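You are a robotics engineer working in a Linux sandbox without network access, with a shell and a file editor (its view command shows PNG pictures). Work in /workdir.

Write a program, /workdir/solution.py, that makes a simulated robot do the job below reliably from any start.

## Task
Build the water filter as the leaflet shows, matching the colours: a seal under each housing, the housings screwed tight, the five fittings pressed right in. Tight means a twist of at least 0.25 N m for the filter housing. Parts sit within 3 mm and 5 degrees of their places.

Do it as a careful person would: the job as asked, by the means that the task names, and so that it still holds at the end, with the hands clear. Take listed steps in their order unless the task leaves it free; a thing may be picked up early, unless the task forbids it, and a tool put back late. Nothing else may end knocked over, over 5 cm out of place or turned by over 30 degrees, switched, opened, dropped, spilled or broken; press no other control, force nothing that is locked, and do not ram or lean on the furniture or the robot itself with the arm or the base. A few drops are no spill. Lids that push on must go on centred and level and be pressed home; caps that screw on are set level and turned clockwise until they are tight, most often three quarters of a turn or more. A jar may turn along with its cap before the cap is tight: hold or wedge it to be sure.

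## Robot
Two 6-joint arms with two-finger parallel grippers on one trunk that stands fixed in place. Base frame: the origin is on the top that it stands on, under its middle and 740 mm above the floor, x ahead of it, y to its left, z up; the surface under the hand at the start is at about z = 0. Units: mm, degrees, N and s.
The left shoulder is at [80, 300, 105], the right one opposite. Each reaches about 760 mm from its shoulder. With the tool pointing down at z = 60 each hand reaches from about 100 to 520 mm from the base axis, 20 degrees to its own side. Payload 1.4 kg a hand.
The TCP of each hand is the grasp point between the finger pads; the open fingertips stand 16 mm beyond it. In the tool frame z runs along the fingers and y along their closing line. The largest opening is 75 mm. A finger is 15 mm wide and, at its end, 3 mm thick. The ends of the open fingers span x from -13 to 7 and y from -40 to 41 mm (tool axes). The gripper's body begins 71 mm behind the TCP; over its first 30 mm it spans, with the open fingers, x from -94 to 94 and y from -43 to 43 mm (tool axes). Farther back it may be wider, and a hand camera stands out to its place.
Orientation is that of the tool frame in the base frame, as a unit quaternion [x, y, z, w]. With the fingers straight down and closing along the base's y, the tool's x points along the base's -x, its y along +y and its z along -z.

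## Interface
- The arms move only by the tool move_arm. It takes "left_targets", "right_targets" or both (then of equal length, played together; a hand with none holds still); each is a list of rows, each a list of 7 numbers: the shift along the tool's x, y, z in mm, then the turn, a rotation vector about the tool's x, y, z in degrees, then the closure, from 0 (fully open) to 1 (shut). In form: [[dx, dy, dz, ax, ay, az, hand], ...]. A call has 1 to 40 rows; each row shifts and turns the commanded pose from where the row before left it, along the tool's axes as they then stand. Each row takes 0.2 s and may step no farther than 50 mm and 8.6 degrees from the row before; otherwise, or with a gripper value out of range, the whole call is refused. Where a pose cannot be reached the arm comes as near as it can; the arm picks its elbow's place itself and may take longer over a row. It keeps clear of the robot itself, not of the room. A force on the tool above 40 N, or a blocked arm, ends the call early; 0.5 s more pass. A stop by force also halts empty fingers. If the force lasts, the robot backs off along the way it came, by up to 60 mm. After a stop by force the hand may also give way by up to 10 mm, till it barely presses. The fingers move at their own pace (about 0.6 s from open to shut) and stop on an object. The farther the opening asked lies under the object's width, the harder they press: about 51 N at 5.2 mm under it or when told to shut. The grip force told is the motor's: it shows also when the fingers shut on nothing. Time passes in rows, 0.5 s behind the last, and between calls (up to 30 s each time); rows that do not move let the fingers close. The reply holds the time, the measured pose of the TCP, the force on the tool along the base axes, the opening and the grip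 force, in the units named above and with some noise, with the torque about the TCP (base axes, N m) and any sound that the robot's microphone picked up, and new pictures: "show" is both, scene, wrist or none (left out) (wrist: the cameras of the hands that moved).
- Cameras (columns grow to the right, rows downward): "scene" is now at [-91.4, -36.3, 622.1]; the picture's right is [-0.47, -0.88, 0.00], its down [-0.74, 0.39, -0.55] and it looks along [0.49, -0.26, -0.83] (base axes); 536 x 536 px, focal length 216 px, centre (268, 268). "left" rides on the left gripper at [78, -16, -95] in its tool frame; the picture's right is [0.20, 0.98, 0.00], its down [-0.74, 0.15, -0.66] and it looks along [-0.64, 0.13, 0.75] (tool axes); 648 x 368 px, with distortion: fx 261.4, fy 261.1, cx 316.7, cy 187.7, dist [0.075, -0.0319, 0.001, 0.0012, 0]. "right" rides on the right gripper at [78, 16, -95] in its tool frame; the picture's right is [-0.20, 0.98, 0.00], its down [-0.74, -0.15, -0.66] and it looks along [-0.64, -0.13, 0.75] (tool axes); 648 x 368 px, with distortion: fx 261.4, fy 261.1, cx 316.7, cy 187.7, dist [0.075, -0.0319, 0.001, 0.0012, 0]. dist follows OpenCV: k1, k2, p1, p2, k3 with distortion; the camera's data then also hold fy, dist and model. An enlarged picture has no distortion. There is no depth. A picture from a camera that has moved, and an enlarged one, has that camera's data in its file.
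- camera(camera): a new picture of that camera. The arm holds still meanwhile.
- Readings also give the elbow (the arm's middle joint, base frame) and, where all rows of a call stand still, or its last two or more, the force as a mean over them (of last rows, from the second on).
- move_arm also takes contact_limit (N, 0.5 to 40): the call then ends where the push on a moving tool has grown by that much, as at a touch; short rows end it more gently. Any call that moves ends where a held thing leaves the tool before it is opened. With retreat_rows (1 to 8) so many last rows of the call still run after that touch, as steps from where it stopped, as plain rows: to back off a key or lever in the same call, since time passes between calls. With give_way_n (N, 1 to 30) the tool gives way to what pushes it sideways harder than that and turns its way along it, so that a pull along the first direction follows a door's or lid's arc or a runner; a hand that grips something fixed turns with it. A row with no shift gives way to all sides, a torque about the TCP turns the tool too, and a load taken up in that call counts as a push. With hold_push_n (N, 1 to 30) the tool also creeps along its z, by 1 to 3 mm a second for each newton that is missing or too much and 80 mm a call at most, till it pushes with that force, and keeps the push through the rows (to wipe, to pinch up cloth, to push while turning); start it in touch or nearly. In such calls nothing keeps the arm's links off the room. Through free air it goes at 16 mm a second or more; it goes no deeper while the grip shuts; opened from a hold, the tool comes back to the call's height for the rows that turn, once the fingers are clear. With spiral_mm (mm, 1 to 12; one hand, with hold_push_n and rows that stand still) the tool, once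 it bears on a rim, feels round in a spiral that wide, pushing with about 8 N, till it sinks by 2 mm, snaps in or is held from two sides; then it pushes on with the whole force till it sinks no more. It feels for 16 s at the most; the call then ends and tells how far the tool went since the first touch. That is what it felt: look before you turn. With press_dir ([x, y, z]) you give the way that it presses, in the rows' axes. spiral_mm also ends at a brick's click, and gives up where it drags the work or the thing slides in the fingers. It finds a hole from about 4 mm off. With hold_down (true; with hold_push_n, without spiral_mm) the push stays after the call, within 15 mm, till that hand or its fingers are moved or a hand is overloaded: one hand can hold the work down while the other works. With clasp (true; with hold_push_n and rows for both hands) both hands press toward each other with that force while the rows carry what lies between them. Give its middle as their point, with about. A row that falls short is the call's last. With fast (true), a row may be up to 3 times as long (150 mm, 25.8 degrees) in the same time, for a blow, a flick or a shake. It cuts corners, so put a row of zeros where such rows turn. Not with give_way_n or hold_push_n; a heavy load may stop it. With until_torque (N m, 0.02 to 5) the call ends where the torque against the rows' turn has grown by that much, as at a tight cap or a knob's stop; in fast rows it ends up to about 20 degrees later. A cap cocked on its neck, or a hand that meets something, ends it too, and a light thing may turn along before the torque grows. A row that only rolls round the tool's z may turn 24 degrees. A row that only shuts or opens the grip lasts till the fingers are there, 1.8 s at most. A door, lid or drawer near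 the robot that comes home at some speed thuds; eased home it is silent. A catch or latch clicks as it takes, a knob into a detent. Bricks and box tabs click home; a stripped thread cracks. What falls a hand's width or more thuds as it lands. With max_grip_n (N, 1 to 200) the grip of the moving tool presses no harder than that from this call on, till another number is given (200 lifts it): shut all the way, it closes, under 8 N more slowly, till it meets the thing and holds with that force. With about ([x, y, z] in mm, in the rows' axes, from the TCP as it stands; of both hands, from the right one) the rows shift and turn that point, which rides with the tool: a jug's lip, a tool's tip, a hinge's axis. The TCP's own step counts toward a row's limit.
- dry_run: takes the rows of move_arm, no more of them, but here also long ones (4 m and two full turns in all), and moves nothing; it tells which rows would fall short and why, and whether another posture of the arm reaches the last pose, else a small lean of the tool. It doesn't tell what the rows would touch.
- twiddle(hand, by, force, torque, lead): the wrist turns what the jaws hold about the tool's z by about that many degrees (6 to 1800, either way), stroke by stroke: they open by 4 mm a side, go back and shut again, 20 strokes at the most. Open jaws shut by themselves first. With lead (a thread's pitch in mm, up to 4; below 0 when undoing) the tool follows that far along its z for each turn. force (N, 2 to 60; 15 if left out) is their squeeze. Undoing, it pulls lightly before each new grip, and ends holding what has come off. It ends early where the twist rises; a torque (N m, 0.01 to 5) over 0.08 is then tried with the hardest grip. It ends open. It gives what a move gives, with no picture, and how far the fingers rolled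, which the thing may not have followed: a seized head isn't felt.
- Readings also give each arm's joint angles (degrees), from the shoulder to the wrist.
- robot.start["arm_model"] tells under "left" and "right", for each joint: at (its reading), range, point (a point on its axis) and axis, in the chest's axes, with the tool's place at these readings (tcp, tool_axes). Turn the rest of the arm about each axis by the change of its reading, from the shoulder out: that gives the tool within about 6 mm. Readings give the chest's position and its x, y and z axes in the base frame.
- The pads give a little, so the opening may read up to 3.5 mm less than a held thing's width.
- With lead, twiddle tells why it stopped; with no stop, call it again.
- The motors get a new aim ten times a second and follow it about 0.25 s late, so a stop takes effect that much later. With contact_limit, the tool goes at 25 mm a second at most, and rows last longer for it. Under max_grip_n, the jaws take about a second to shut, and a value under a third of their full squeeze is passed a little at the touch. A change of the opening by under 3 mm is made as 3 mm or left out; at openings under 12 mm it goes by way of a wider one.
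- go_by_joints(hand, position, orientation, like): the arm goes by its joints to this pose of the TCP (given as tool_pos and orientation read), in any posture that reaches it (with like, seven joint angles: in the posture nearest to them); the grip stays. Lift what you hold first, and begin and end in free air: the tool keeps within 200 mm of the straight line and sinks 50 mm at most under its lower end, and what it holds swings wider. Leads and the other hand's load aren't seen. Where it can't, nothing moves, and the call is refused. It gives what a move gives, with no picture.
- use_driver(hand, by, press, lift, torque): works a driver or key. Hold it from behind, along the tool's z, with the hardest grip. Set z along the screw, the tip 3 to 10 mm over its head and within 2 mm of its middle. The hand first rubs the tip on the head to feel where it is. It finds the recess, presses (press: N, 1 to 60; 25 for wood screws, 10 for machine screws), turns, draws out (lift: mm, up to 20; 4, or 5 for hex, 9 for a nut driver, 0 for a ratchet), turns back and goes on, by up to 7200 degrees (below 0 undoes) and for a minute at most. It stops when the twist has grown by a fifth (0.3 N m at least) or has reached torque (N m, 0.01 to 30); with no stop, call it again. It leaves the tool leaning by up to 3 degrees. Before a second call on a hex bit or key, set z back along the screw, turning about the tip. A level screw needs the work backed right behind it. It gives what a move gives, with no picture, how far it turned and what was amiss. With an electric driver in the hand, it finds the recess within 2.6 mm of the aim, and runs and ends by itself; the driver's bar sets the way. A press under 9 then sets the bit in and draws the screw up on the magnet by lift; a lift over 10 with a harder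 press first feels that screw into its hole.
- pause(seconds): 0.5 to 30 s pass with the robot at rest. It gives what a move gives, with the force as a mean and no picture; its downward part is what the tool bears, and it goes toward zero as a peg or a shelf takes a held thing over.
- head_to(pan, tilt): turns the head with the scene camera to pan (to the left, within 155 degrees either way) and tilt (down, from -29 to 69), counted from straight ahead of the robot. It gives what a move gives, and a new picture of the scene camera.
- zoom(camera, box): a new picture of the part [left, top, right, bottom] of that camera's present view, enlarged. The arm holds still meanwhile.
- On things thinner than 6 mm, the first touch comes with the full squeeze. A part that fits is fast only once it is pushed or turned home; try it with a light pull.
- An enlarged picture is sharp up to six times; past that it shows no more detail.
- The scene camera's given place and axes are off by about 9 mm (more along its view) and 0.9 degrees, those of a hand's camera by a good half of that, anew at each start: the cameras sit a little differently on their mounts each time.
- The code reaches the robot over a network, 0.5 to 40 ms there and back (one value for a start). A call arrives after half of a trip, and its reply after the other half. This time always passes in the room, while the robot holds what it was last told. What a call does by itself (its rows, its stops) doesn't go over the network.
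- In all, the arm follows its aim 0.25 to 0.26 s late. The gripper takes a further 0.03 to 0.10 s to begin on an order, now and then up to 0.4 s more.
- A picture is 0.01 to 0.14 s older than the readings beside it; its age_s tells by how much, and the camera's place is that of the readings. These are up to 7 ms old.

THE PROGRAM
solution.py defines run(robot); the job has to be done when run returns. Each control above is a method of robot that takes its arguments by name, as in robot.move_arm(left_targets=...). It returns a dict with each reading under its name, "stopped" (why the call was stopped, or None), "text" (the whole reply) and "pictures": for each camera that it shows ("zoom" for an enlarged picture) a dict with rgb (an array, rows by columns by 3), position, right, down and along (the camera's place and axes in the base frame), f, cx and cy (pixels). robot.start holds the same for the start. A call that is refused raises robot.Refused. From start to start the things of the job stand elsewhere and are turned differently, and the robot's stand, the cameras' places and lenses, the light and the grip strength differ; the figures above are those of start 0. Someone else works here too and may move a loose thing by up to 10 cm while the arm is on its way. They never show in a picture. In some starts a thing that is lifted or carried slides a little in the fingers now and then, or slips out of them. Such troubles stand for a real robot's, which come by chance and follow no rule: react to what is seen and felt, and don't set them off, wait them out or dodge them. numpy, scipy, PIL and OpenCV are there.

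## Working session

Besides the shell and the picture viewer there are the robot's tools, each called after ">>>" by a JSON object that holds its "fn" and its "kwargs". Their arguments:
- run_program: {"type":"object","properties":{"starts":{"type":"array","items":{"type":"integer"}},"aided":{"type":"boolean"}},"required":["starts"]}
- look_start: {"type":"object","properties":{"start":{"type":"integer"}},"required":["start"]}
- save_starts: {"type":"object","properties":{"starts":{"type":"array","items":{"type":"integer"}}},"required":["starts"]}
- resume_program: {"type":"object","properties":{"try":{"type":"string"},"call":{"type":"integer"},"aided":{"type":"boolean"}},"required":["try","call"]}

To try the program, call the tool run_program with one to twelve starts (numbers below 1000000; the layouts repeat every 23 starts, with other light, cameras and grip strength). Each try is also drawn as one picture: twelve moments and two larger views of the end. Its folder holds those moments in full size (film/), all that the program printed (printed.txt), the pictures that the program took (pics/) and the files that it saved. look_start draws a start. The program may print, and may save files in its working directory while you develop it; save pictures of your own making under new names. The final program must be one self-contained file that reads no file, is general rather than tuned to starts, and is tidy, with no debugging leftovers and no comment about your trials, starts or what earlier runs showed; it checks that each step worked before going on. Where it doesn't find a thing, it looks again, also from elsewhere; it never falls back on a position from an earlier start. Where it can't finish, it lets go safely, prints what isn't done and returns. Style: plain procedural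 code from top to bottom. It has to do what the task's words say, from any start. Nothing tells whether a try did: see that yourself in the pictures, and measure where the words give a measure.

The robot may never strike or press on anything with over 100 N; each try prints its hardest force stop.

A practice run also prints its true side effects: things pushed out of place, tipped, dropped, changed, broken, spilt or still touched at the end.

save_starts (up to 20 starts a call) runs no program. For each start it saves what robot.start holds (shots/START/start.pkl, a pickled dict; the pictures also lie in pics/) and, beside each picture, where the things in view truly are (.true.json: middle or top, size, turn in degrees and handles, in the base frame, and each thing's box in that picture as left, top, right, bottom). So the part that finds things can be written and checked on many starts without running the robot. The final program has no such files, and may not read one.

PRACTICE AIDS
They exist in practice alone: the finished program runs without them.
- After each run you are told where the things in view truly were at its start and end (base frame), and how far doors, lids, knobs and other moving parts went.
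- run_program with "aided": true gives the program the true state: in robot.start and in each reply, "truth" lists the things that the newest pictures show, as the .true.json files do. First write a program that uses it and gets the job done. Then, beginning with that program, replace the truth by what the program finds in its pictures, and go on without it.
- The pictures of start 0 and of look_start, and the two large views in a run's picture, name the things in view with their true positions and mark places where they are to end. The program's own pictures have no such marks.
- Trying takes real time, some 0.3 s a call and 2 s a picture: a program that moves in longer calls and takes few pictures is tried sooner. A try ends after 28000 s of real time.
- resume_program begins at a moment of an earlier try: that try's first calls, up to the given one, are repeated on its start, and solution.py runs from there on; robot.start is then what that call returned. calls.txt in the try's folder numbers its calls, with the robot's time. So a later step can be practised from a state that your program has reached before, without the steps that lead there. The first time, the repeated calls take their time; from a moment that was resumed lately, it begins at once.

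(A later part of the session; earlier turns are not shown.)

```bash
cd /workdir && ls -la src dev && wc -l src/* && cat build.py && cat src/a_geometry.py src/b_shapes.py
```

```text
dev:
total 88
drwxr-xr-x 2 agent agent 4096 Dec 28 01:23 .
drwxr-xr-x 8 agent agent 4096 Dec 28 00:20 ..
-rw-r--r-- 1 agent agent 2403 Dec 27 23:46 L.py
-rw-r--r-- 1 agent agent 2941 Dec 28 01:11 M.py
-rw-r--r-- 1 agent agent 2209 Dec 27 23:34 armfit.py
-rw-r--r-- 1 agent agent 1339 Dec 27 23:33 ba.py
-rw-r--r-- 1 agent agent 1288 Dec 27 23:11 base0.py
-rw-r--r-- 1 agent agent  750 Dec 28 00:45 crops.py
-rw-r--r-- 1 agent agent  695 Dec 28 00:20 debug.py
-rw-r--r-- 1 agent agent 1424 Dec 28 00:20 fake.py
-rw-r--r-- 1 agent agent 1123 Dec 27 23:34 fitbase.py
-rw-r--r-- 1 agent agent 2551 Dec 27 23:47 fitparts.py
-rw-r--r-- 1 agent agent 1573 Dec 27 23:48 fitparts2.py
-rw-r--r-- 1 agent agent 1255 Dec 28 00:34 fits.py
-rw-r--r-- 1 agent agent  924 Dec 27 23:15 k0.py
-rw-r--r-- 1 agent agent 2414 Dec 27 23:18 kin0.py
-rw-r--r-- 1 agent agent 2784 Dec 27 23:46 parts0.py
-rw-r--r-- 1 agent agent 1505 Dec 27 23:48 stiff.py
-rw-r--r-- 1 agent agent 1110 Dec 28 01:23 top.py
-rw-r--r-- 1 agent agent  700 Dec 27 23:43 truth.py
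-rw-r--r-- 1 agent agent 4858 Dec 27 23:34 vis0.py

src:
total 92
drwxr-xr-x 2 agent agent  4096 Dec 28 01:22 .
drwxr-xr-x 8 agent agent  4096 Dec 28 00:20 ..
-rw-r--r-- 1 agent agent  5171 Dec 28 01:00 a_geometry.py
-rw-r--r-- 1 agent agent 10574 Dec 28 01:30 b_shapes.py
-rw-r--r-- 1 agent agent 11569 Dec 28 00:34 c_vision.py
-rw-r--r-- 1 agent agent  4177 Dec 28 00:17 d_body.py
-rw-r--r-- 1 agent agent  6602 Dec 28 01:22 e_paths.py
-rw-r--r-- 1 agent agent  7916 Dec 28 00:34 f_motion.py
-rw-r--r-- 1 agent agent  6524 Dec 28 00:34 g_survey.py
-rw-r--r-- 1 agent agent  3869 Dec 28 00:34 h_calibrate.py
-rw-r--r-- 1 agent agent 10495 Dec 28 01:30 i_grasps.py
-rw-r--r-- 1 agent agent  3095 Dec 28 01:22 j_handling.py
  147 src/a_geometry.py
  175 src/b_shapes.py
  207 src/c_vision.py
   87 src/d_body.py
  123 src/e_paths.py
  171 src/f_motion.py
  133 src/g_survey.py
   69 src/h_calibrate.py
  181 src/i_grasps.py
   65 src/j_handling.py
 1358 total
import sys,glob
final='--final' in sys.argv
extra=[a for a in sys.argv[1:] if not a.startswith('--')]
src=''.join(open(f).read() for f in sorted(glob.glob('/workdir/src/*.py')) if not(extra and 'z_run' in f))
if final:
    src=''.join(l for l in src.splitlines(True) if not l.rstrip().endswith('#dbg'))
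else:
    src=src.replace('import cv2\n','import os\nos.environ["OMP_NUM_THREADS"]=os.environ["OPENBLAS_NUM_THREADS"]="1"\nimport cv2\n',1)+open('/workdir/dev/debug.py').read()
for f in extra: src+='\n'+open(f).read()
open('/workdir/solution.py','w').write(src)
compile(src,'solution.py','exec');print(len(src.splitlines()),'lines')
"""Builds the water filter: seals, cartridges, housings and fittings, in the leaflet's order.

Units are mm, rad and N. A pose is a 4x4 matrix; most helpers also take stacks of them.
"""
from types import SimpleNamespace

import cv2
import numpy as np
from scipy.optimize import least_squares
from scipy.sparse.csgraph import dijkstra
from scipy.spatial.transform import Rotation

DEG = np.pi / 180
UP = np.array([0., 0., 1.])
RNG = np.random.default_rng(0)
now = SimpleNamespace()  # the robot, its arms and what is known of the table


# ---------------------------------------------------------------- poses

def unit(v):
    return v / np.maximum(np.linalg.norm(v, axis=-1, keepdims=True), 1e-12)


def size(v):
    return np.linalg.norm(v, axis=-1)


def wrap(angle):
    return (angle + np.pi) % (2 * np.pi) - np.pi


def shift(x, y, z):
    x, y, z = np.broadcast_arrays(x, y, z)
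    T = np.zeros(x.shape + (4, 4)) + np.eye(4)
    T[..., 0, 3], T[..., 1, 3], T[..., 2, 3] = x, y, z
    return T


def turn(axis, angle):
    angle = np.asarray(angle, float)
    i, j = (axis + 1) % 3, (axis + 2) % 3
    T = np.zeros(angle.shape + (4, 4)) + np.eye(4)
    T[..., i, i] = T[..., j, j] = np.cos(angle)
    T[..., j, i] = np.sin(angle)
    T[..., i, j] = -T[..., j, i]
    return T


def inv(T):
    S = np.zeros_like(T) + np.eye(4)
    S[..., :3, :3] = np.swapaxes(T[..., :3, :3], -1, -2)
    S[..., :3, 3:] = -S[..., :3, :3] @ T[..., :3, 3:]
    return S


def apply(T, points):
    return np.asarray(points, float) @ T[:3, :3].T + T[:3, 3]


def twist(v):
    """The pose made of a shift v[:3] and a rotation vector v[3:]."""
    v = np.array(v, float)
    T = shift(v[..., 0], v[..., 1], v[..., 2])
    T[..., :3, :3] = Rotation.from_rotvec(v[..., 3:].reshape(-1, 3)).as_matrix().reshape(v.shape[:-1] + (3, 3))
    return T


def untwist(T):
    w = Rotation.from_matrix(T[..., :3, :3].reshape(-1, 3, 3)).as_rotvec().reshape(T.shape[:-2] + (3,))
    return np.concatenate([T[..., :3, 3], w], -1)


def levelled(T):
    """The nearest pose that stands flat on the table."""
    return shift(T[0, 3], T[1, 3], 0) @ turn(2, np.arctan2(T[1, 0], T[0, 0]))


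def raised(T, height):
    return shift(0, 0, height) @ T


def angle_between(a, b):
    return np.arccos(np.clip((a * b).sum(-1), -1, 1))


# ---------------------------------------------------------------- the arms

SIDE = {'right': 1, 'left': -1}
AXES = [2, 1, 1, 1, 2, 0]
LINKS = [shift(0, 0, 0), shift(20, 0, 105), shift(0, 0, 264), shift(245, 0, 60), shift(74, 0, 0), shift(0, 0, 0)]
TOOL = shift(166.3, 0, -44) @ turn(1, 90 * DEG)
LOW = np.radians([-140, -88, -88, -88, -88, -118])
HIGH = np.radians([140, 118, 85, 88, 88, 118])
MASSES = [(1, 1.5, (0, 0, 130)), (2, 1., (120, 0, 50)), (3, .45, (50, 0, 30)), (4, .4, (20, 0, 0)), (5, .7, (80, 0, -20))]
PARK = np.radians([0, -30, -20, 50, 0, 0])


def frames(hand, q):
    """The frames of the six joints and of the tool."""
    T, out = shift(60, -300 * SIDE[hand], 0), []
    for i in range(6):
        T = T @ LINKS[i] @ turn(AXES[i], q[..., i])
        out.append(T)
    return out + [T @ TOOL]


def forward(hand, q):
    return frames(hand, q)[6]


def inverse(hand, T):
    """Joint angles for tool poses, and the room left to the nearest limit (below 0: out of reach)."""
    x, y, z = T[..., :3, 0], T[..., :3, 1], T[..., :3, 2]
    wrist = T[..., :3, 3] - 166.3 * z - 44 * x - [60, -300 * SIDE[hand], 105]
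    q1 = np.arctan2(wrist[..., 1], wrist[..., 0])
    c, s = np.cos(q1), np.sin(q1)
    q5 = np.arcsin(np.clip(z[..., 1] * c - z[..., 0] * s, -1, 1))
    pitch = np.arctan2(-z[..., 2], z[..., 0] * c + z[..., 1] * s)
    radius = size(wrist[..., :2])
    out, high = radius - 20 - 74 * np.cos(pitch), wrist[..., 2] + 74 * np.sin(pitch)
    span, fore = np.hypot(out, high), np.hypot(245, 60)
    at_shoulder = (264 ** 2 + span ** 2 - fore ** 2) / (2 * 264 * span)
    at_elbow = (264 ** 2 + fore ** 2 - span ** 2) / (2 * 264 * fore)
    q2 = np.arctan2(out, high) - np.arccos(np.clip(at_shoulder, -1, 1))
    q3 = np.pi / 2 - np.arccos(np.clip(at_elbow, -1, 1)) + np.arctan2(60, 245)
    top = np.stack([np.sin(pitch) * c, np.sin(pitch) * s, np.cos(pitch)], -1)
    q6 = np.arctan2((y * top).sum(-1), -(x * top).sum(-1))
    q = np.stack([q1, q2, q3, wrap(pitch - q2 - q3), q5, q6], -1)
    room = np.minimum(np.minimum(q - LOW, HIGH - q).min(-1), (radius - 50) / 300)
    return q, np.where(abs(at_shoulder) > 1, -1, np.minimum(room, 78 * DEG - abs(q5)))


def jacobian(hand, q, point):
    """How a point on the tool (m) and the tool's turn (rad) follow each joint; a row for each joint."""
    F = frames(hand, q)
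    axes = np.stack([F[i][..., :3, AXES[i]] for i in range(6)], -2)
    arms = np.stack([point - F[i][..., :3, 3] for i in range(6)], -2)
    return np.concatenate([np.cross(axes, arms) / 1000, axes], -1)


def gravity_load(hand, q):
    """The torque of the arm's own weight on each joint, in N m."""
    F, load = frames(hand, q), np.zeros(q.shape)
    for link, mass, centre in MASSES:
        load[..., :link + 1] -= 9.81 * mass * jacobian(hand, q, F[link][..., :3, :] @ (*centre, 1))[..., :link + 1, 2]
    return load


# ---------------------------------------------------------------- the things of the job

# Colours as log(R/G), log(B/G) and a range of log brightness, all counted from the table's.
TINTS = {'table': (0, 0, -.62, .6), 'white': (.17, -.15, -.3, 2), 'black': (.1, -.05, -4, -.7),
         'red': (.85, -.17, -2, 2), 'orange': (.68, -.74, -2, 2), 'yellow': (.24, -.86, -2, 2),
         'wood': (.39, -.49, -2, 2), 'green': (-.42, -.55, -2, 2), 'blue': (-.27, .36, -2, 2),
         'clear': (-.16, .17, -.5, 2)}
COLOURS = list(TINTS) + ['brass', 'chrome', 'hole']
LOOKS_LIKE = {'brass': dict(wood=1, yellow=1, orange=1), 'clear': dict(blue=1), 'blue': dict(clear=.4),
              'yellow': dict(wood=.5), 'orange': dict(wood=.5), 'chrome': dict.fromkeys(TINTS, 1),
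              'hole': dict(wood=1, black=1)}
MATCH = np.array([[LOOKS_LIKE.get(colour, {}).get(tint, tint == colour) for tint in TINTS] for colour in COLOURS], 'f')


def quads(rings, colour):
    faces = np.stack([rings[:-1, :-1], rings[:-1, 1:], rings[1:, 1:], rings[1:, :-1]], 2).reshape(-1, 4, 3)
    return faces, np.full(len(faces), COLOURS.index(colour))


def lathe(profile, colour, T=np.eye(4), sides=24):
    r, z = np.array(profile, float).T[..., None]
    a = np.linspace(0, 2 * np.pi, sides + 1)
    return quads(apply(T, np.stack([r * np.cos(a), r * np.sin(a), z + 0 * a], -1)), colour)


def block(low, high, colour):
    square = [(1, 0), (1, 1), (0, 1), (0, 0), (1, 0)]
    rings = np.array([[(.5, .5, 0)] * 5, [(*s, 0) for s in square], [(*s, 1) for s in square], [(.5, .5, 1)] * 5])
    return quads(low + rings * np.subtract(high, low), colour)


def tube(path, radius, colour):
    """A pipe along a path in the y-z plane."""
    steps = unit(np.diff(path, axis=0))
    side = np.cross(unit(np.r_[steps[:1], steps[1:] + steps[:-1], steps[-1:]]), [1, 0, 0])
    a = np.linspace(0, 2 * np.pi, 17)[:, None]
    rings = path[:, None] + radius * (np.cos(a) * [1, 0, 0] + np.sin(a) * side[:, None])
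    return quads(np.r_[0 * rings[:1] + path[0], rings, 0 * rings[:1] + path[-1]], colour)


def mesh(*pieces):
    """Faces with their normals and colours, and the edges between them."""
    faces, colour = (np.concatenate(x) for x in zip(*pieces))
    normal = unit(np.cross(faces[:, 2] - faces[:, 0], faces[:, 3] - faces[:, 1]))
    corners, waiting, shared = np.round(faces * 50 + .123).astype(int), {}, []
    for face in range(len(faces)):
        for k in range(4):
            a, b = corners[face, k].tobytes(), corners[face, (k + 1) % 4].tobytes()
            if a != b and (b, a) in waiting:
                shared.append((face, k, waiting.pop((b, a))))
            else:
                waiting[a, b] = face
    one, k, other = np.array(shared).T
    return dict(faces=faces, normal=normal, colour=colour, one=one, other=other,
                start=faces[one, k], end=faces[one, (k + 1) % 4],
                crease=((normal[one] * normal[other]).sum(1) < .65) | (colour[one] != colour[other]))


def can(radius, z0, z1, T=np.eye(4)):
    """A cylinder as an obstacle: its pose and half sizes."""
    return T @ shift(0, 0, (z0 + z1) / 2), np.array([radius, (z1 - z0) / 2])


def box(low, high):
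    return shift(*np.add(low, high) / 2), np.subtract(high, low) / 2


def stem(radius):
    return [(0, 0), (radius - .8, 0), (radius, .8), (radius, 15)]


def across(width, heights, depths, spins=(0,), aside=0, spare=15, leans=range(-120, 121, 10), cost=0):
    """Grips across a thing's axis, which lies that deep beyond the TCP: tool pose, width, opening and cost."""
    return [(turn(2, spin * DEG) @ shift(0, aside, height) @ turn(1, (180 + lean) * DEG) @ shift(0, 0, -depth),
             width, min(width + spare, 75), cost + .06 * depth)
            for spin in spins for height in heights for depth in depths for lean in leans]


def shape(pieces, solids, keys, anchor, least, grain, rests, grips=(), is_round=True):
    """A kind of thing. Its z axis points up when it is mounted, from its lowest point.

    It is sought as a patch of a key colour, of at least that area, round its anchor, in steps of grain.
    rests are the ways it can lie, as (tilt, spin) in degrees.
    """
    m = mesh(*pieces)
    points = np.concatenate([m['start'] + k / 6 * (m['end'] - m['start']) for k in range(7)])
    poses = [turn(1, tilt * DEG) @ turn(2, spin * DEG) for tilt, spin in rests]
    m.update(solids=solids, keys=[COLOURS.index(key) for key in keys.split()], anchor=np.array(anchor, float),
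             least=least, grain=grain, grips=grips, round=is_round, centre=np.array([0, 0, points[:, 2].max() / 2]),
             reach=size(np.ptp(points, axis=0)) / 2, dots=points[np.unique(points // 12, axis=0, return_index=True)[1]],
             fine=points[np.unique(points // 4, axis=0, return_index=True)[1]],
             rests=[raised(T, -apply(T, points)[:, 2].min()) for T in poses])
    return m


def cartridge(colour):
    profile = [(5.6, 0), (18.1, 0), (18.1, 8), (17.6, 8.1), (17.6, 86.9), (18.1, 87), (18.1, 95), (5.6, 95), (5.6, 0)]
    return shape([lathe(profile, colour, sides=32)], [can(18, 0, 95)], colour, (0, 0, 60), 600, 5, [(0, 0), (90, 0)],
                 across(36, (50,), (0,), spare=20) + across(36, (66, 82), (0,), spare=20, cost=.3))


NECKS = {colour: shift(87 * (k - 1), 30.5, 0) for k, colour in enumerate(['yellow', 'black', 'orange'])}
SOCKETS = {name: (shift(54 * (k - 2), -45.45, 0), colour, bore) for k, (name, colour, bore) in enumerate(
    [('elbow', 'blue', 5.05), ('gauge', 'black', 4.65), ('bung', 'red', 6.), ('knob', 'green', 3.75), ('spout', 'chrome', 6.9)])}
DECK, NECK_TOP, SPIGOT_TOP, SOCKET_TOP, RACK_TOP = 30., 44.8, 53., 47.8, 24.
RACK_HOLES = [(-83.5, -29.7, 7.), (-30, 25, 4.), (15, -29.5, 4.7), (50, 25, 6.3), (95, -29.5, 5.3)]
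NOZZLE = shift(0, 0, 31) @ turn(0, 90 * DEG)
BEND = np.linspace(0, np.pi / 2, 7)
SWAN = np.r_[[(0, 0, 34)], np.c_[0 * BEND, 27 * np.cos(BEND) - 27, 104.3 + 27 * np.sin(BEND)],
             np.c_[0 * BEND, -43.3 - 17 * np.sin(BEND), 114.3 + 17 * np.cos(BEND)], [(0, -60.3, 99)]]

SHAPES = {
    'base': shape(
        [lathe([(19.5, DECK), (22.7, DECK), (22.7, NECK_TOP), (19.5, NECK_TOP), (19.5, DECK)], colour, T, 32)
         for colour, T in NECKS.items()]
        + [lathe([(4.95, DECK), (4.95, 50), (3, SPIGOT_TOP), (0, SPIGOT_TOP)], colour, T, 16) for colour, T in NECKS.items()]
        + [lathe([(11.45, DECK), (11.45, SOCKET_TOP), (bore, SOCKET_TOP), (bore, DECK)], colour, T)
           for T, colour, bore in SOCKETS.values()],
        [box((-135, -68, 0), (135, 68, DECK))] + [can(22.7, 0, NECK_TOP, T) for T in NECKS.values()]
        + [can(5, 0, SPIGOT_TOP, T) for T in NECKS.values()] + [can(11.5, 0, SOCKET_TOP, T) for T, _, _ in SOCKETS.values()],
        'red', (0, -45.45, 42), 150, 3.5, [], is_round=False),
    'rack': shape(
        [block((-112, -47.3, 0), (112, 47.3, RACK_TOP), 'wood')]
        + [lathe([(r + more, 0), (r * more, 0)], colour, shift(x, y, RACK_TOP), 16)
           for x, y, r in RACK_HOLES[1:] for more, colour in ((1, 'wood'), (0, 'hole'))],
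        [box((-112, -47.3, 0), (112, 47.3, RACK_TOP))], 'wood', (0, 0, RACK_TOP), 7000, 11, [(0, 0)], is_round=False),
    'board': shape([block((-120, -33, 0), (120, 33, 5), 'wood')],
                   [box((-120, -33, 0), (120, 33, 5))] + [can(26, 0, 16, shift(x, 0, 0)) for x in (-87, 0, 87)],
                   'wood', (0, 0, 5), 3000, 11, [(0, 0)], is_round=False),
    'seal': shape(
        [lathe([(24.3, 0), (29, 0), (29, 5), (24.3, 5), (24.3, 0)], 'red', sides=32)], [can(29, 0, 5)],
        'red', (0, 0, 5), 150, 2.2, [(0, 0)],
        [grip for lean in range(-30, 31, 10) for aside in (26, -26) for grip in across(
            4.7, (2 + abs(lean) / 8.5,), (16,), aside=aside, spare=13, leans=(lean,), cost=(lean / 17) ** 2 - 1)]),
    'yellow': cartridge('yellow'), 'black': cartridge('black'), 'orange': cartridge('orange'),
    'housing': shape(
        [lathe([(24.1, 14), (24.1, 0), (28.4, 0), (28.4, 14), (27.8, 14.1)], 'blue', sides=32),
         lathe([(27.8, 14.1), (27.8, 92)], 'clear', sides=32),
         lathe([(27.8, 92), (27.8, 103), (24.7, 106), (0, 106)], 'blue', sides=32),
         lathe([(0, 92), (24.1, 92), (24.1, 14)], 'clear', sides=32)],
        [can(28.3, 0, 106)], 'blue', (0, 0, 99), 350, 6, [(0, 0), (90, 0), (180, 0)],
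        across(56, (50, 70), (0,), spare=19) + across(56, (36, 90), (0,), spare=19, cost=.5)),
    'elbow': shape(
        [lathe(stem(4.75) + [(8.9, 15), (8.9, 36.6), (5.9, 41), (0, 41)], 'blue'),
         lathe([(6.3, 0), (6.3, 23.2), (5.4, 24.2), (0, 24.2)], 'blue', NOZZLE)],
        [can(4.75, 0, 15), can(9, 15, 41), can(6.3, 0, 24.2, NOZZLE)], 'blue', (0, 0, 29), 120, 2.5, [(90, 0), (90, 180)],
        across(33, (31,), (6, 10, 12.5), (0,), -7.6) + across(33, (31,), (6, 10, 12.5), (180,), 7.6)
        + across(18, (28,), (2, 8), (90, 270)), False),
    'gauge': shape(
        [lathe(stem(4.25) + [(6, 15), (6, 21)], 'brass'), lathe([(6, 21), (17, 21), (17, 37), (15.3, 37)], 'black', sides=32),
         lathe([(15.3, 37), (0, 37)], 'white', sides=32)],
        [can(5, 0, 21), can(17, 21, 37)], 'black white', (0, 0, 27), 100, 2.5, [(90, 0), (58, 0), (180, 0), (0, 0)],
        across(34, (29, 32), (3, 8, 11))),
    'bung': shape(
        [lathe(stem(5.45) + [(10, 15), (10, 29.5), (7.5, 32), (0, 32)], 'red')],
        [can(5.5, 0, 15), can(10.3, 15, 32)], 'red', (0, 0, 22), 100, 2.5, [(90, 0), (72, 0), (180, 0), (0, 0)],
        across(20.5, (22, 25), (6, 10, 12.5))),
    'knob': shape(
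        [lathe(stem(3.3), 'brass'), lathe([(3.3, 15), (8.9, 15), (8.9, 21), (0, 21)], 'green'),
         lathe([(0, 21), (15, 21), (15, 34.3), (12.1, 38), (0, 38)], 'green', sides=6)],
        [can(3.3, 0, 15), can(9, 15, 21), can(15, 21, 38)], 'green', (0, 0, 29), 150, 3,
        [(90, 30), (90, 0), (60, 0), (60, 30), (180, 0)],
        across(28, (28,), (3, 7, 11))),
    'spout': shape(
        [lathe(stem(6.5) + [(10, 15), (10, 31), (6.8, 34), (0, 34)], 'chrome'), tube(SWAN, 4.7, 'chrome')],
        [can(6.5, 0, 15), can(10, 15, 34), can(5, 34, 115), box((-5, -65, 118), (5, -5, 136)), can(5, 99, 125, shift(0, -60, 0))],
        '', (0, 0, 25), 100, 3, [(90, 0), (90, 180)],
        across(20, (26,), (8,), range(0, 360, 15), spare=22, leans=range(-90, 91, 10))
        + [grip for height in (48, 70, 92)
           for grip in across(9.4, (height,), (3,), range(0, 360, 15), spare=26, leans=range(-60, 91, 15), cost=height / 30)], False),
}
SHAPES['base']['rests'] = [np.eye(4)]
SHAPES['spout']['centre'] = np.array([0, 0, 25.])
```

```bash
cd /workdir && cat src/c_vision.py src/d_body.py
```

```text
# ---------------------------------------------------------------- pictures

def camera_pose(raw):
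    pose = shift(*raw['position'])
    pose[:3, :3] = Rotation.from_matrix(np.c_[raw['right'], raw['down'], raw['along']]).as_matrix()
    return pose


def picture(raw):
    """An undistorted picture with a colour label for each pixel; 'known' marks what has been accounted for."""
    rgb, f, centre = raw['rgb'], raw['f'], np.array([raw['cx'], raw['cy']]) - .5
    if 'dist' in raw:
        lens, ideal = (np.array([[f, 0, centre[0]], [0, fy, centre[1]], [0, 0, 1]]) for fy in (raw['fy'], f))
        maps = cv2.initUndistortRectifyMap(lens, np.array(raw['dist'], float), None, ideal, rgb.shape[1::-1], cv2.CV_32FC1)
        rgb = cv2.remap(rgb, *maps, cv2.INTER_CUBIC, borderMode=cv2.BORDER_REPLICATE)
    image = cv2.GaussianBlur(rgb.astype('f'), (0, 0), .7)
    log = np.log(cv2.GaussianBlur(image, (0, 0), .7) + 4)
    tint = np.dstack([log[..., 0] - log[..., 1], log[..., 2] - log[..., 1], log.max(2)])
    some, table = tint[::4, ::4].reshape(-1, 3), np.array([-.28, .11, 4.7], 'f')
    for _ in range(3):
        like = (size(some[:, :2] - table[:2]) < .1) & (some[:, 2] > 4.1)
        if like.mean() > .06:
            table = (np.median(some[like], 0) * 3 + [-.28, .11, 4.7]).astype('f') / 4
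    u, v, light = cv2.split(tint - table)
    label, best = np.zeros(u.shape, np.uint8), np.full(u.shape, np.inf, 'f')
    for k, (u0, v0, dark, bright) in enumerate(TINTS.values()):
        miss = (u - u0) ** 2 + (v - v0) ** 2 + (light - np.clip(light, dark, bright)) ** 2
        label[miss < best] = k
        best = np.minimum(best, miss)
    return dict(image=image, label=label, f=f, centre=centre, pose=camera_pose(raw), screens=[], known=np.zeros_like(label))


def pixel(p, points):
    return points[..., :2] / np.maximum(points[..., 2:], 1) * p['f'] + p['centre']


def labels(p, uv, layer='label'):
    flat = uv.reshape(len(uv), -1, 2).astype('f')
    return cv2.remap(p[layer], flat, None, cv2.INTER_NEAREST).reshape(uv.shape[:-1])


def in_view(p, uv, border=4):
    return ((uv > border) & (uv < np.array(p['label'].shape[::-1]) - 1 - border)).all(-1)


def on_plane(p, uv, z):
    """Where the rays through the pixels uv come down to the height z."""
    ray = np.concatenate([(uv - p['centre']) / p['f'], np.ones(uv.shape[:-1] + (1,))], -1) @ p['pose'][:3, :3].T
    return p['pose'][:3, 3] + ray * (z - p['pose'][2, 3]) / np.minimum(ray[..., 2:], -1e-3)


def screen(p, faces):
    """Those of the faces, given in the camera's frame, that can hide something: their planes and boxes."""
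    normal = np.cross(faces[:, 2] - faces[:, 0], faces[:, 3] - faces[:, 1])
    level = (normal * faces[:, 0]).sum(1)
    front = (level < 0) & (faces[..., 2].max(1) > 1)
    faces, uv = faces[front], pixel(p, faces[front])
    sides = np.cross(faces, np.roll(faces, -1, 1))
    return np.concatenate([normal[front, None], sides], 1), level[front], uv.min(1), uv.max(1)


def hidden(p, points, screens):
    """Which points, given in the camera's frame, lie behind one of the screens."""
    behind, uv, nearer = np.zeros(len(points), bool), pixel(p, points), points - .4 * unit(points)
    for planes, level, low, high in screens:
        near = (low < uv.max(0, initial=0)).all(1) & (high > uv.min(0, initial=9999)).all(1)
        if near.any():
            reach = (planes[near].reshape(-1, 3) @ nearer.T).reshape(near.sum(), 5, -1)
            behind |= ((reach[:, 0] < level[near, None]) & (reach[:, 1:].max(1) <= 0)).any(0)
    return behind


def outline(m, T, p, count=220):
    """Points on the visible edges of mesh m at pose T in the camera's frame, with their outward normals."""
    facing = ((inv(T)[:3, 3] - m['faces'][:, 0]) * m['normal']).sum(1) > 0
    one, other = facing[m['one']], facing[m['other']]
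    edge = np.nonzero((one != other) | (one & m['crease']))[0]
    a, b = apply(T, m['start'][edge]), apply(T, m['end'][edge])
    along = pixel(p, b) - pixel(p, a)
    ends = np.r_[0, np.cumsum(size(along) * (a[:, 2] > 15) * (b[:, 2] > 15) * in_view(p, pixel(p, (a + b) / 2), -300))]
    step = np.clip(ends[-1] / count, 2.5, 9 if count > 100 else 99)
    marks = np.arange(step / 2, ends[-1], step)
    k = np.searchsorted(ends, marks) - 1
    edge, points = edge[k], a[k] + ((marks - ends[k]) / (ends[k + 1] - ends[k]))[:, None] * (b - a)[k]
    normal = unit(along[k])[:, ::-1] * [-1, 1] * np.where(one[edge], 1, -1)[:, None]
    own = ~hidden(p, points, [screen(p, apply(T, m['faces'][facing]))])
    seen = own & in_view(p, pixel(p, points)) & ~hidden(p, points, p['screens'] if count > 100 else [])
    edge = edge[seen]
    return dict(points=apply(inv(T), points[seen]), normal=normal[seen], rim=(one != other)[edge], step=step,
                colour=m['colour'][np.where(one, m['one'], m['other'])[edge]], share=seen.sum() / max(own.sum(), 1))


def find_edges(p, uv, c, reach):
    """For each point of an outline: the offset to the likeliest edge across it, and how sure that is."""
    h = max(.5, reach / 14)
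    s = np.arange(-reach - 2 * h, reach + 2.1 * h, h)
    line = (uv[:, None] + c['normal'][:, None] * s[:, None]).astype('f')
    aside = (c['normal'][:, None, ::-1] * [1, -1]).astype('f')
    values = sum(cv2.remap(p['image'], line + k * aside, None, cv2.INTER_LINEAR, borderMode=cv2.BORDER_REPLICATE) for k in (-1, 0, 1))
    slope = size(values[:, 2:] - values[:, :-2]) / (6 * h)
    depth = c['normal'][:, None] * max(2, reach / 5)
    inside, outside = (MATCH[c['colour'][:, None], labels(p, line[:, 2:-2] + k * depth)] for k in (-1, 1))
    fit = (.12 + .88 * inside) * (1 - .4 * outside * c['rim'][:, None])
    peak = (slope[:, 1:-1] >= slope[:, :-2]) & (slope[:, 1:-1] > slope[:, 2:])
    best = (np.sqrt(slope[:, 1:-1]) * peak * fit * np.exp(-(s[2:-2] / reach) ** 2)).argmax(1)
    row = np.arange(len(best))
    before, at, after = (slope[row, best + k] for k in range(3))
    offset = s[best + 2] + h * np.clip(.5 * (before - after) / np.minimum(before - 2 * at + after, -1e-6), -1, 1)
    return offset, np.clip((at - 1.2) / 4, 0, 1) * peak[row, best] * (.2 + .8 * inside[row, best])


def belief(T, centre, spread, spins=False):
    """Information on a thing's own twist, from spreads (mm, degrees) along the axes that T is given in."""
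    R = T[:3, :3]
    A = np.block([[R, R @ np.cross(np.eye(3), centre).T], [np.zeros((3, 3)), R]])
    A[:, 5] *= not spins
    A /= (np.array(spread) * [1, 1, 1, DEG, DEG, DEG])[:, None]
    return A.T @ A


def track(m, T, p, reaches, prior=np.zeros((6, 6)), believed=None):
    """Fits mesh m to the picture's edges, from pose T in the camera's frame; reaches are search widths in mm.

    Returns the pose, the share of the outline that was found, and the information on the pose.
    """
    believed, score, info = T if believed is None else believed, 0., np.zeros((6, 6))
    for reach in reaches:
        c = outline(m, T, p)
        if len(c['points']) < 12:
            return T, 0., np.zeros((6, 6))
        points, normal = c['points'], c['normal']
        at = apply(T, points)
        scale = p['f'] / np.median(at[:, 2])
        offset, sure = find_edges(p, pixel(p, at), c, max(reach * scale, 2))
        target = (pixel(p, at) * normal).sum(1) + offset
        slack = max(.7, .3 * scale, reach * scale / 4)
        for _ in range(4):
            at = apply(T, points)
            miss = target - (pixel(p, at) * normal).sum(1)
            pull = np.c_[normal, -(normal * at[:, :2]).sum(1) / at[:, 2]] * p['f'] / at[:, 2:] @ T[:3, :3]
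            J = np.c_[pull, np.cross(points, pull)]
            weight = sure / (1 + (miss / slack) ** 2) ** 2
            JW = J.T * weight * min(1, c['step'] / 4) / (1 + (.3 * scale) ** 2)
            info = JW @ J
            damping = np.diag([.02] * 3 + [100] * 3)
            T = T @ twist(np.linalg.solve(info + prior + damping, JW @ miss - prior @ untwist(inv(believed) @ T)))
        score = np.average(sure * np.exp(-(miss / slack / 1.5) ** 2), weights=1 + c['rim'])
    return T, score * min(1, .4 + 1.2 * c['share']), info


def settle(kind, T, p, reaches, spread=(50, 50, .5, 1, 1, 90)):
    """Fits a thing that rests near the pose T; poses are in the base frame."""
    m, view = SHAPES[kind], inv(p['pose'])
    T, score, _ = track(m, view @ T, p, reaches, belief(T, m['centre'], spread, m['round']))
    return score, p['pose'] @ T


def patches(m, key, p, near, within):
    """Groups of pixels where a thing's anchor may be, going by its colour."""
    mask = (MATCH[key] == 1).astype(np.uint8)[p['label']] > p['known']
    mask = cv2.morphologyEx(mask.astype(np.uint8), cv2.MORPH_OPEN, np.ones((3, 3), np.uint8))
    _, groups, stats, middles = cv2.connectedComponentsWithStats(mask)
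    spots = on_plane(p, middles, m['anchor'][2] / 2)
    scales = p['f'] / np.maximum(apply(inv(p['pose']), spots)[:, 2], 30)
    areas = stats[1:, 4] / scales[1:] ** 2
    for k in np.nonzero((areas > m['least']) & (areas < 30 * m['reach'] ** 2))[0] + 1:
        v, u = np.nonzero(groups[stats[k, 1]:, stats[k, 0]:][:stats[k, 3], :stats[k, 2]] == k)
        area = np.zeros(stats[k, 3:1:-1], np.uint8)
        cv2.fillConvexPoly(area, cv2.convexHull(np.c_[u, v].astype(np.int32)), 1)
        step = max(1, int(m['grain'] * scales[k] * .8))
        uv = np.argwhere(area[::step, ::step])[:, ::-1] * step + stats[k, :2]
        uv = uv[size(on_plane(p, uv, m['anchor'][2] / 2)[:, :2] - near[:2]) < within + m['anchor'][2] / 2]
        for piece in np.array_split(uv, 1 + len(uv) // 800)[:4]:
            if len(piece):
                yield piece


def detect(kind, p, near, within, floors=(0,), tries=8, loose=.5):
    """Likely poses of a thing in a picture, with their scores, the best first."""
    m, view, guesses = SHAPES[kind], inv(p['pose']), []
    for uv in [uv for key in m['keys'] for uv in patches(m, key, p, near, within)]:
        for rest in [shift(0, 0, floor) @ rest for floor in floors for rest in m['rests']]:
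            steps = 1 if m['round'] and abs(rest[2, 2]) > .99 else int(np.clip(m['reach'] * 3 / m['grain'], 18, 72))
            spots = on_plane(p, uv, apply(rest, m['anchor'])[2])
            middle = spots.mean(0)
            moves = ((spots - middle) @ view[:3, :3].T)[:, None]
            for yaw in np.arange(steps) * 2 * np.pi / steps:
                T = turn(2, yaw) @ rest
                T = shift(*middle - apply(T, m['anchor'])) @ T
                c = outline(m, view @ T, p, 70)
                if c['rim'].sum() > 10:
                    at = (apply(view @ T, c['points']) + moves).astype('f')
                    edge, depth = pixel(p, at), c['normal'] * m['grain'] * .7 * p['f'] / at[0, 0, 2]
                    inside, outside = (MATCH[c['colour'], labels(p, edge + k * depth)] for k in (-1, 1))
                    fit = np.maximum(inside * (1 - .7 * outside * c['rim']), .4 * labels(p, edge - depth, 'known')).mean(1)
                    guesses.append((fit.max(), shift(*spots[fit.argmax()] - middle) @ T))
    found, tried = [], []
    for fit, T in sorted(guesses, key=lambda g: -g[0]):
        if fit < .25 or len(tried) >= tries:
            break
        close = [S for S in tried if size(apply(S, m['centre']) - apply(T, m['centre'])) < m['reach'] * .6]
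        if len(close) < 4 and all(size(untwist(inv(S) @ T)[3:]) > 25 * DEG for S in close):
            tried.append(T)
            found.append(settle(kind, T, p, m['grain'] * np.array([2.2, 1.5, 1, .6, .3]), (50, 50, loose, loose, loose, 90)))
    return sorted(found, key=lambda g: -g[0])


# ---------------------------------------------------------------- the robot's body and what it must keep off

# The finger along the tool's z: where its sloping edge lies and how thick it is.
FINGER_Z = np.array([-62, -50, -40, -20, 0, 16.])
FINGER_BACK = np.array([-94, -92, -62, -38, -20, -7.5])
FINGER_THICK = np.array([27, 27, 22, 14, 8, 3.])


def finger_balls():
    balls = []
    for z in (14.5, 10, 4, -3, -11, -20, -31, -43, -53):
        r, back = np.interp(z, FINGER_Z, FINGER_THICK) / 2, np.interp(z, FINGER_Z, FINGER_BACK)
        count = int(np.ceil((7 - back - 2 * r) / max(1.7 * r, 6))) + 1
        balls += [(x, r, z, r) for x in np.linspace(back + r, 7 - r, count)]
    return np.array(balls)


FINGER = finger_balls()
PALM = np.array([(x, y, -73, 13) for x in (-83, -57, -30, -4) for y in (-32, 0, 32)]
                + [(-44, 0, z, 32) for z in (-105, -135, -166)]
                + [(-75, 0, -92, 19), (10, 5, -103, 8), (35, 9, -101, 8), (58, 13, -99, 8), (83, 17, -99, 18)])
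ARM = [(1, (0, 0, z), 38) for z in (0, 55, 105, 155, 205)] + [(1, (0, 0, 264), 52), (2, (35, 0, 45), 52)] \
    + [(2, (x, 0, 60), 35) for x in (95, 145, 195)] + [(2, (245, 0, 60), 44), (3, (35, 0, 45), 36), (3, (74, 0, 60), 42)]
FIXTURES = [can(30, 0, 450, turn(1, -17 * DEG)), can(56, 0, 14), can(42, 0, 50)] + [
    solid for y in (-300, 300) for solid in (box((24, y - 100, 0), (96, y + 100, 8)), can(44, 0, 70, shift(60, y, 0)))]


def hand_balls(hand, opening):
    """Balls (x, y, z, radius) that fill the hand, in the tool's frame; the fingers come first."""
    finger = FINGER + [0, opening / 2, 0, 0]
    return np.r_[finger, finger * [1, -1, 1, 1], PALM * [1, SIDE[hand], 1, 1]]


def body_balls(hand, q, balls):
    """Centres and radii of the given balls on the tool and of the arm's balls, for a stack of postures."""
    F = frames(hand, q)
    arm = np.stack([F[link][..., :3, :] @ (*centre, 1) for link, centre, _ in ARM], -2)
    tool = balls[:, :3] @ np.swapaxes(F[6][..., :3, :3], -1, -2) + F[6][..., None, :3, 3]
    return np.concatenate([tool, arm], -2), np.r_[balls[:, 3], [r for _, _, r in ARM]]


def hand_faces(opening):
    """The hand as its own camera sees it, a little oversize, in the tool's frame."""
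    faces = [block((-94, -50, -84), (11, 50, -61), 'black')[0]]
    for side in (1, -1):
        rings = np.array([[(9, -.8, z), (9, t + 2.5, z), (x - 2, t + 2.5, z), (x - 2, -.8, z), (9, -.8, z)]
                          for z, x, t in zip(FINGER_Z + [0, 0, 0, 0, 0, 3], FINGER_BACK, FINGER_THICK)])
        rings = np.r_[rings, 0 * rings[:1] + rings[-1].mean(0)] + [0, opening / 2, 0]
        faces.append(quads(rings * [1, side, 1], 'black')[0][:, ::side])
    return np.concatenate(faces)


def distance(solid, points):
    T, half = solid
    local = (points - T[:3, 3]) @ T[:3, :3]
    if len(half) == 1:
        return size(local) - half[0]
    if len(half) == 2:
        local = np.stack([size(local[..., :2]), local[..., 2]], -1)
    over = abs(local) - half
    return size(np.maximum(over, 0)) + np.minimum(over.max(-1), 0)


def solids_of(kind, T):
    return [(T @ S, half) for S, half in SHAPES[kind]['solids']]


def cover(p, centres, radii, mask):
    """Marks in mask where balls lie in the picture."""
    ring = np.array([(np.cos(a), np.sin(a)) for a in np.arange(12) * np.pi / 6])
    for centre, r in zip(apply(inv(p['pose']), centres), radii):
        if centre[2] > r + 20:
            across = unit(np.cross(centre, (0, 1, 0)))
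            rim = centre + 1.04 * r * ring @ np.array([across, np.cross(unit(centre), across)])
            cv2.fillConvexPoly(mask, np.clip(pixel(p, rim), -9000, 9000).astype(np.int32), 1)


def cover_solids(p, solids, margin, mask):
    a = np.arange(16) * np.pi / 8
    for T, half in solids:
        h = half + margin
        foot = h[0] * np.c_[np.cos(a), np.sin(a)] if len(h) == 2 else h[:2] * [(1, 1), (1, -1), (-1, 1), (-1, -1)]
        corners = apply(inv(p['pose']) @ T, [(x, y, z) for x, y in foot for z in (-h[-1], h[-1])])
        if corners[:, 2].min() > 20:
            cv2.fillConvexPoly(mask, cv2.convexHull(np.clip(pixel(p, corners), -9000, 9000).astype(np.int32)), 1)
```

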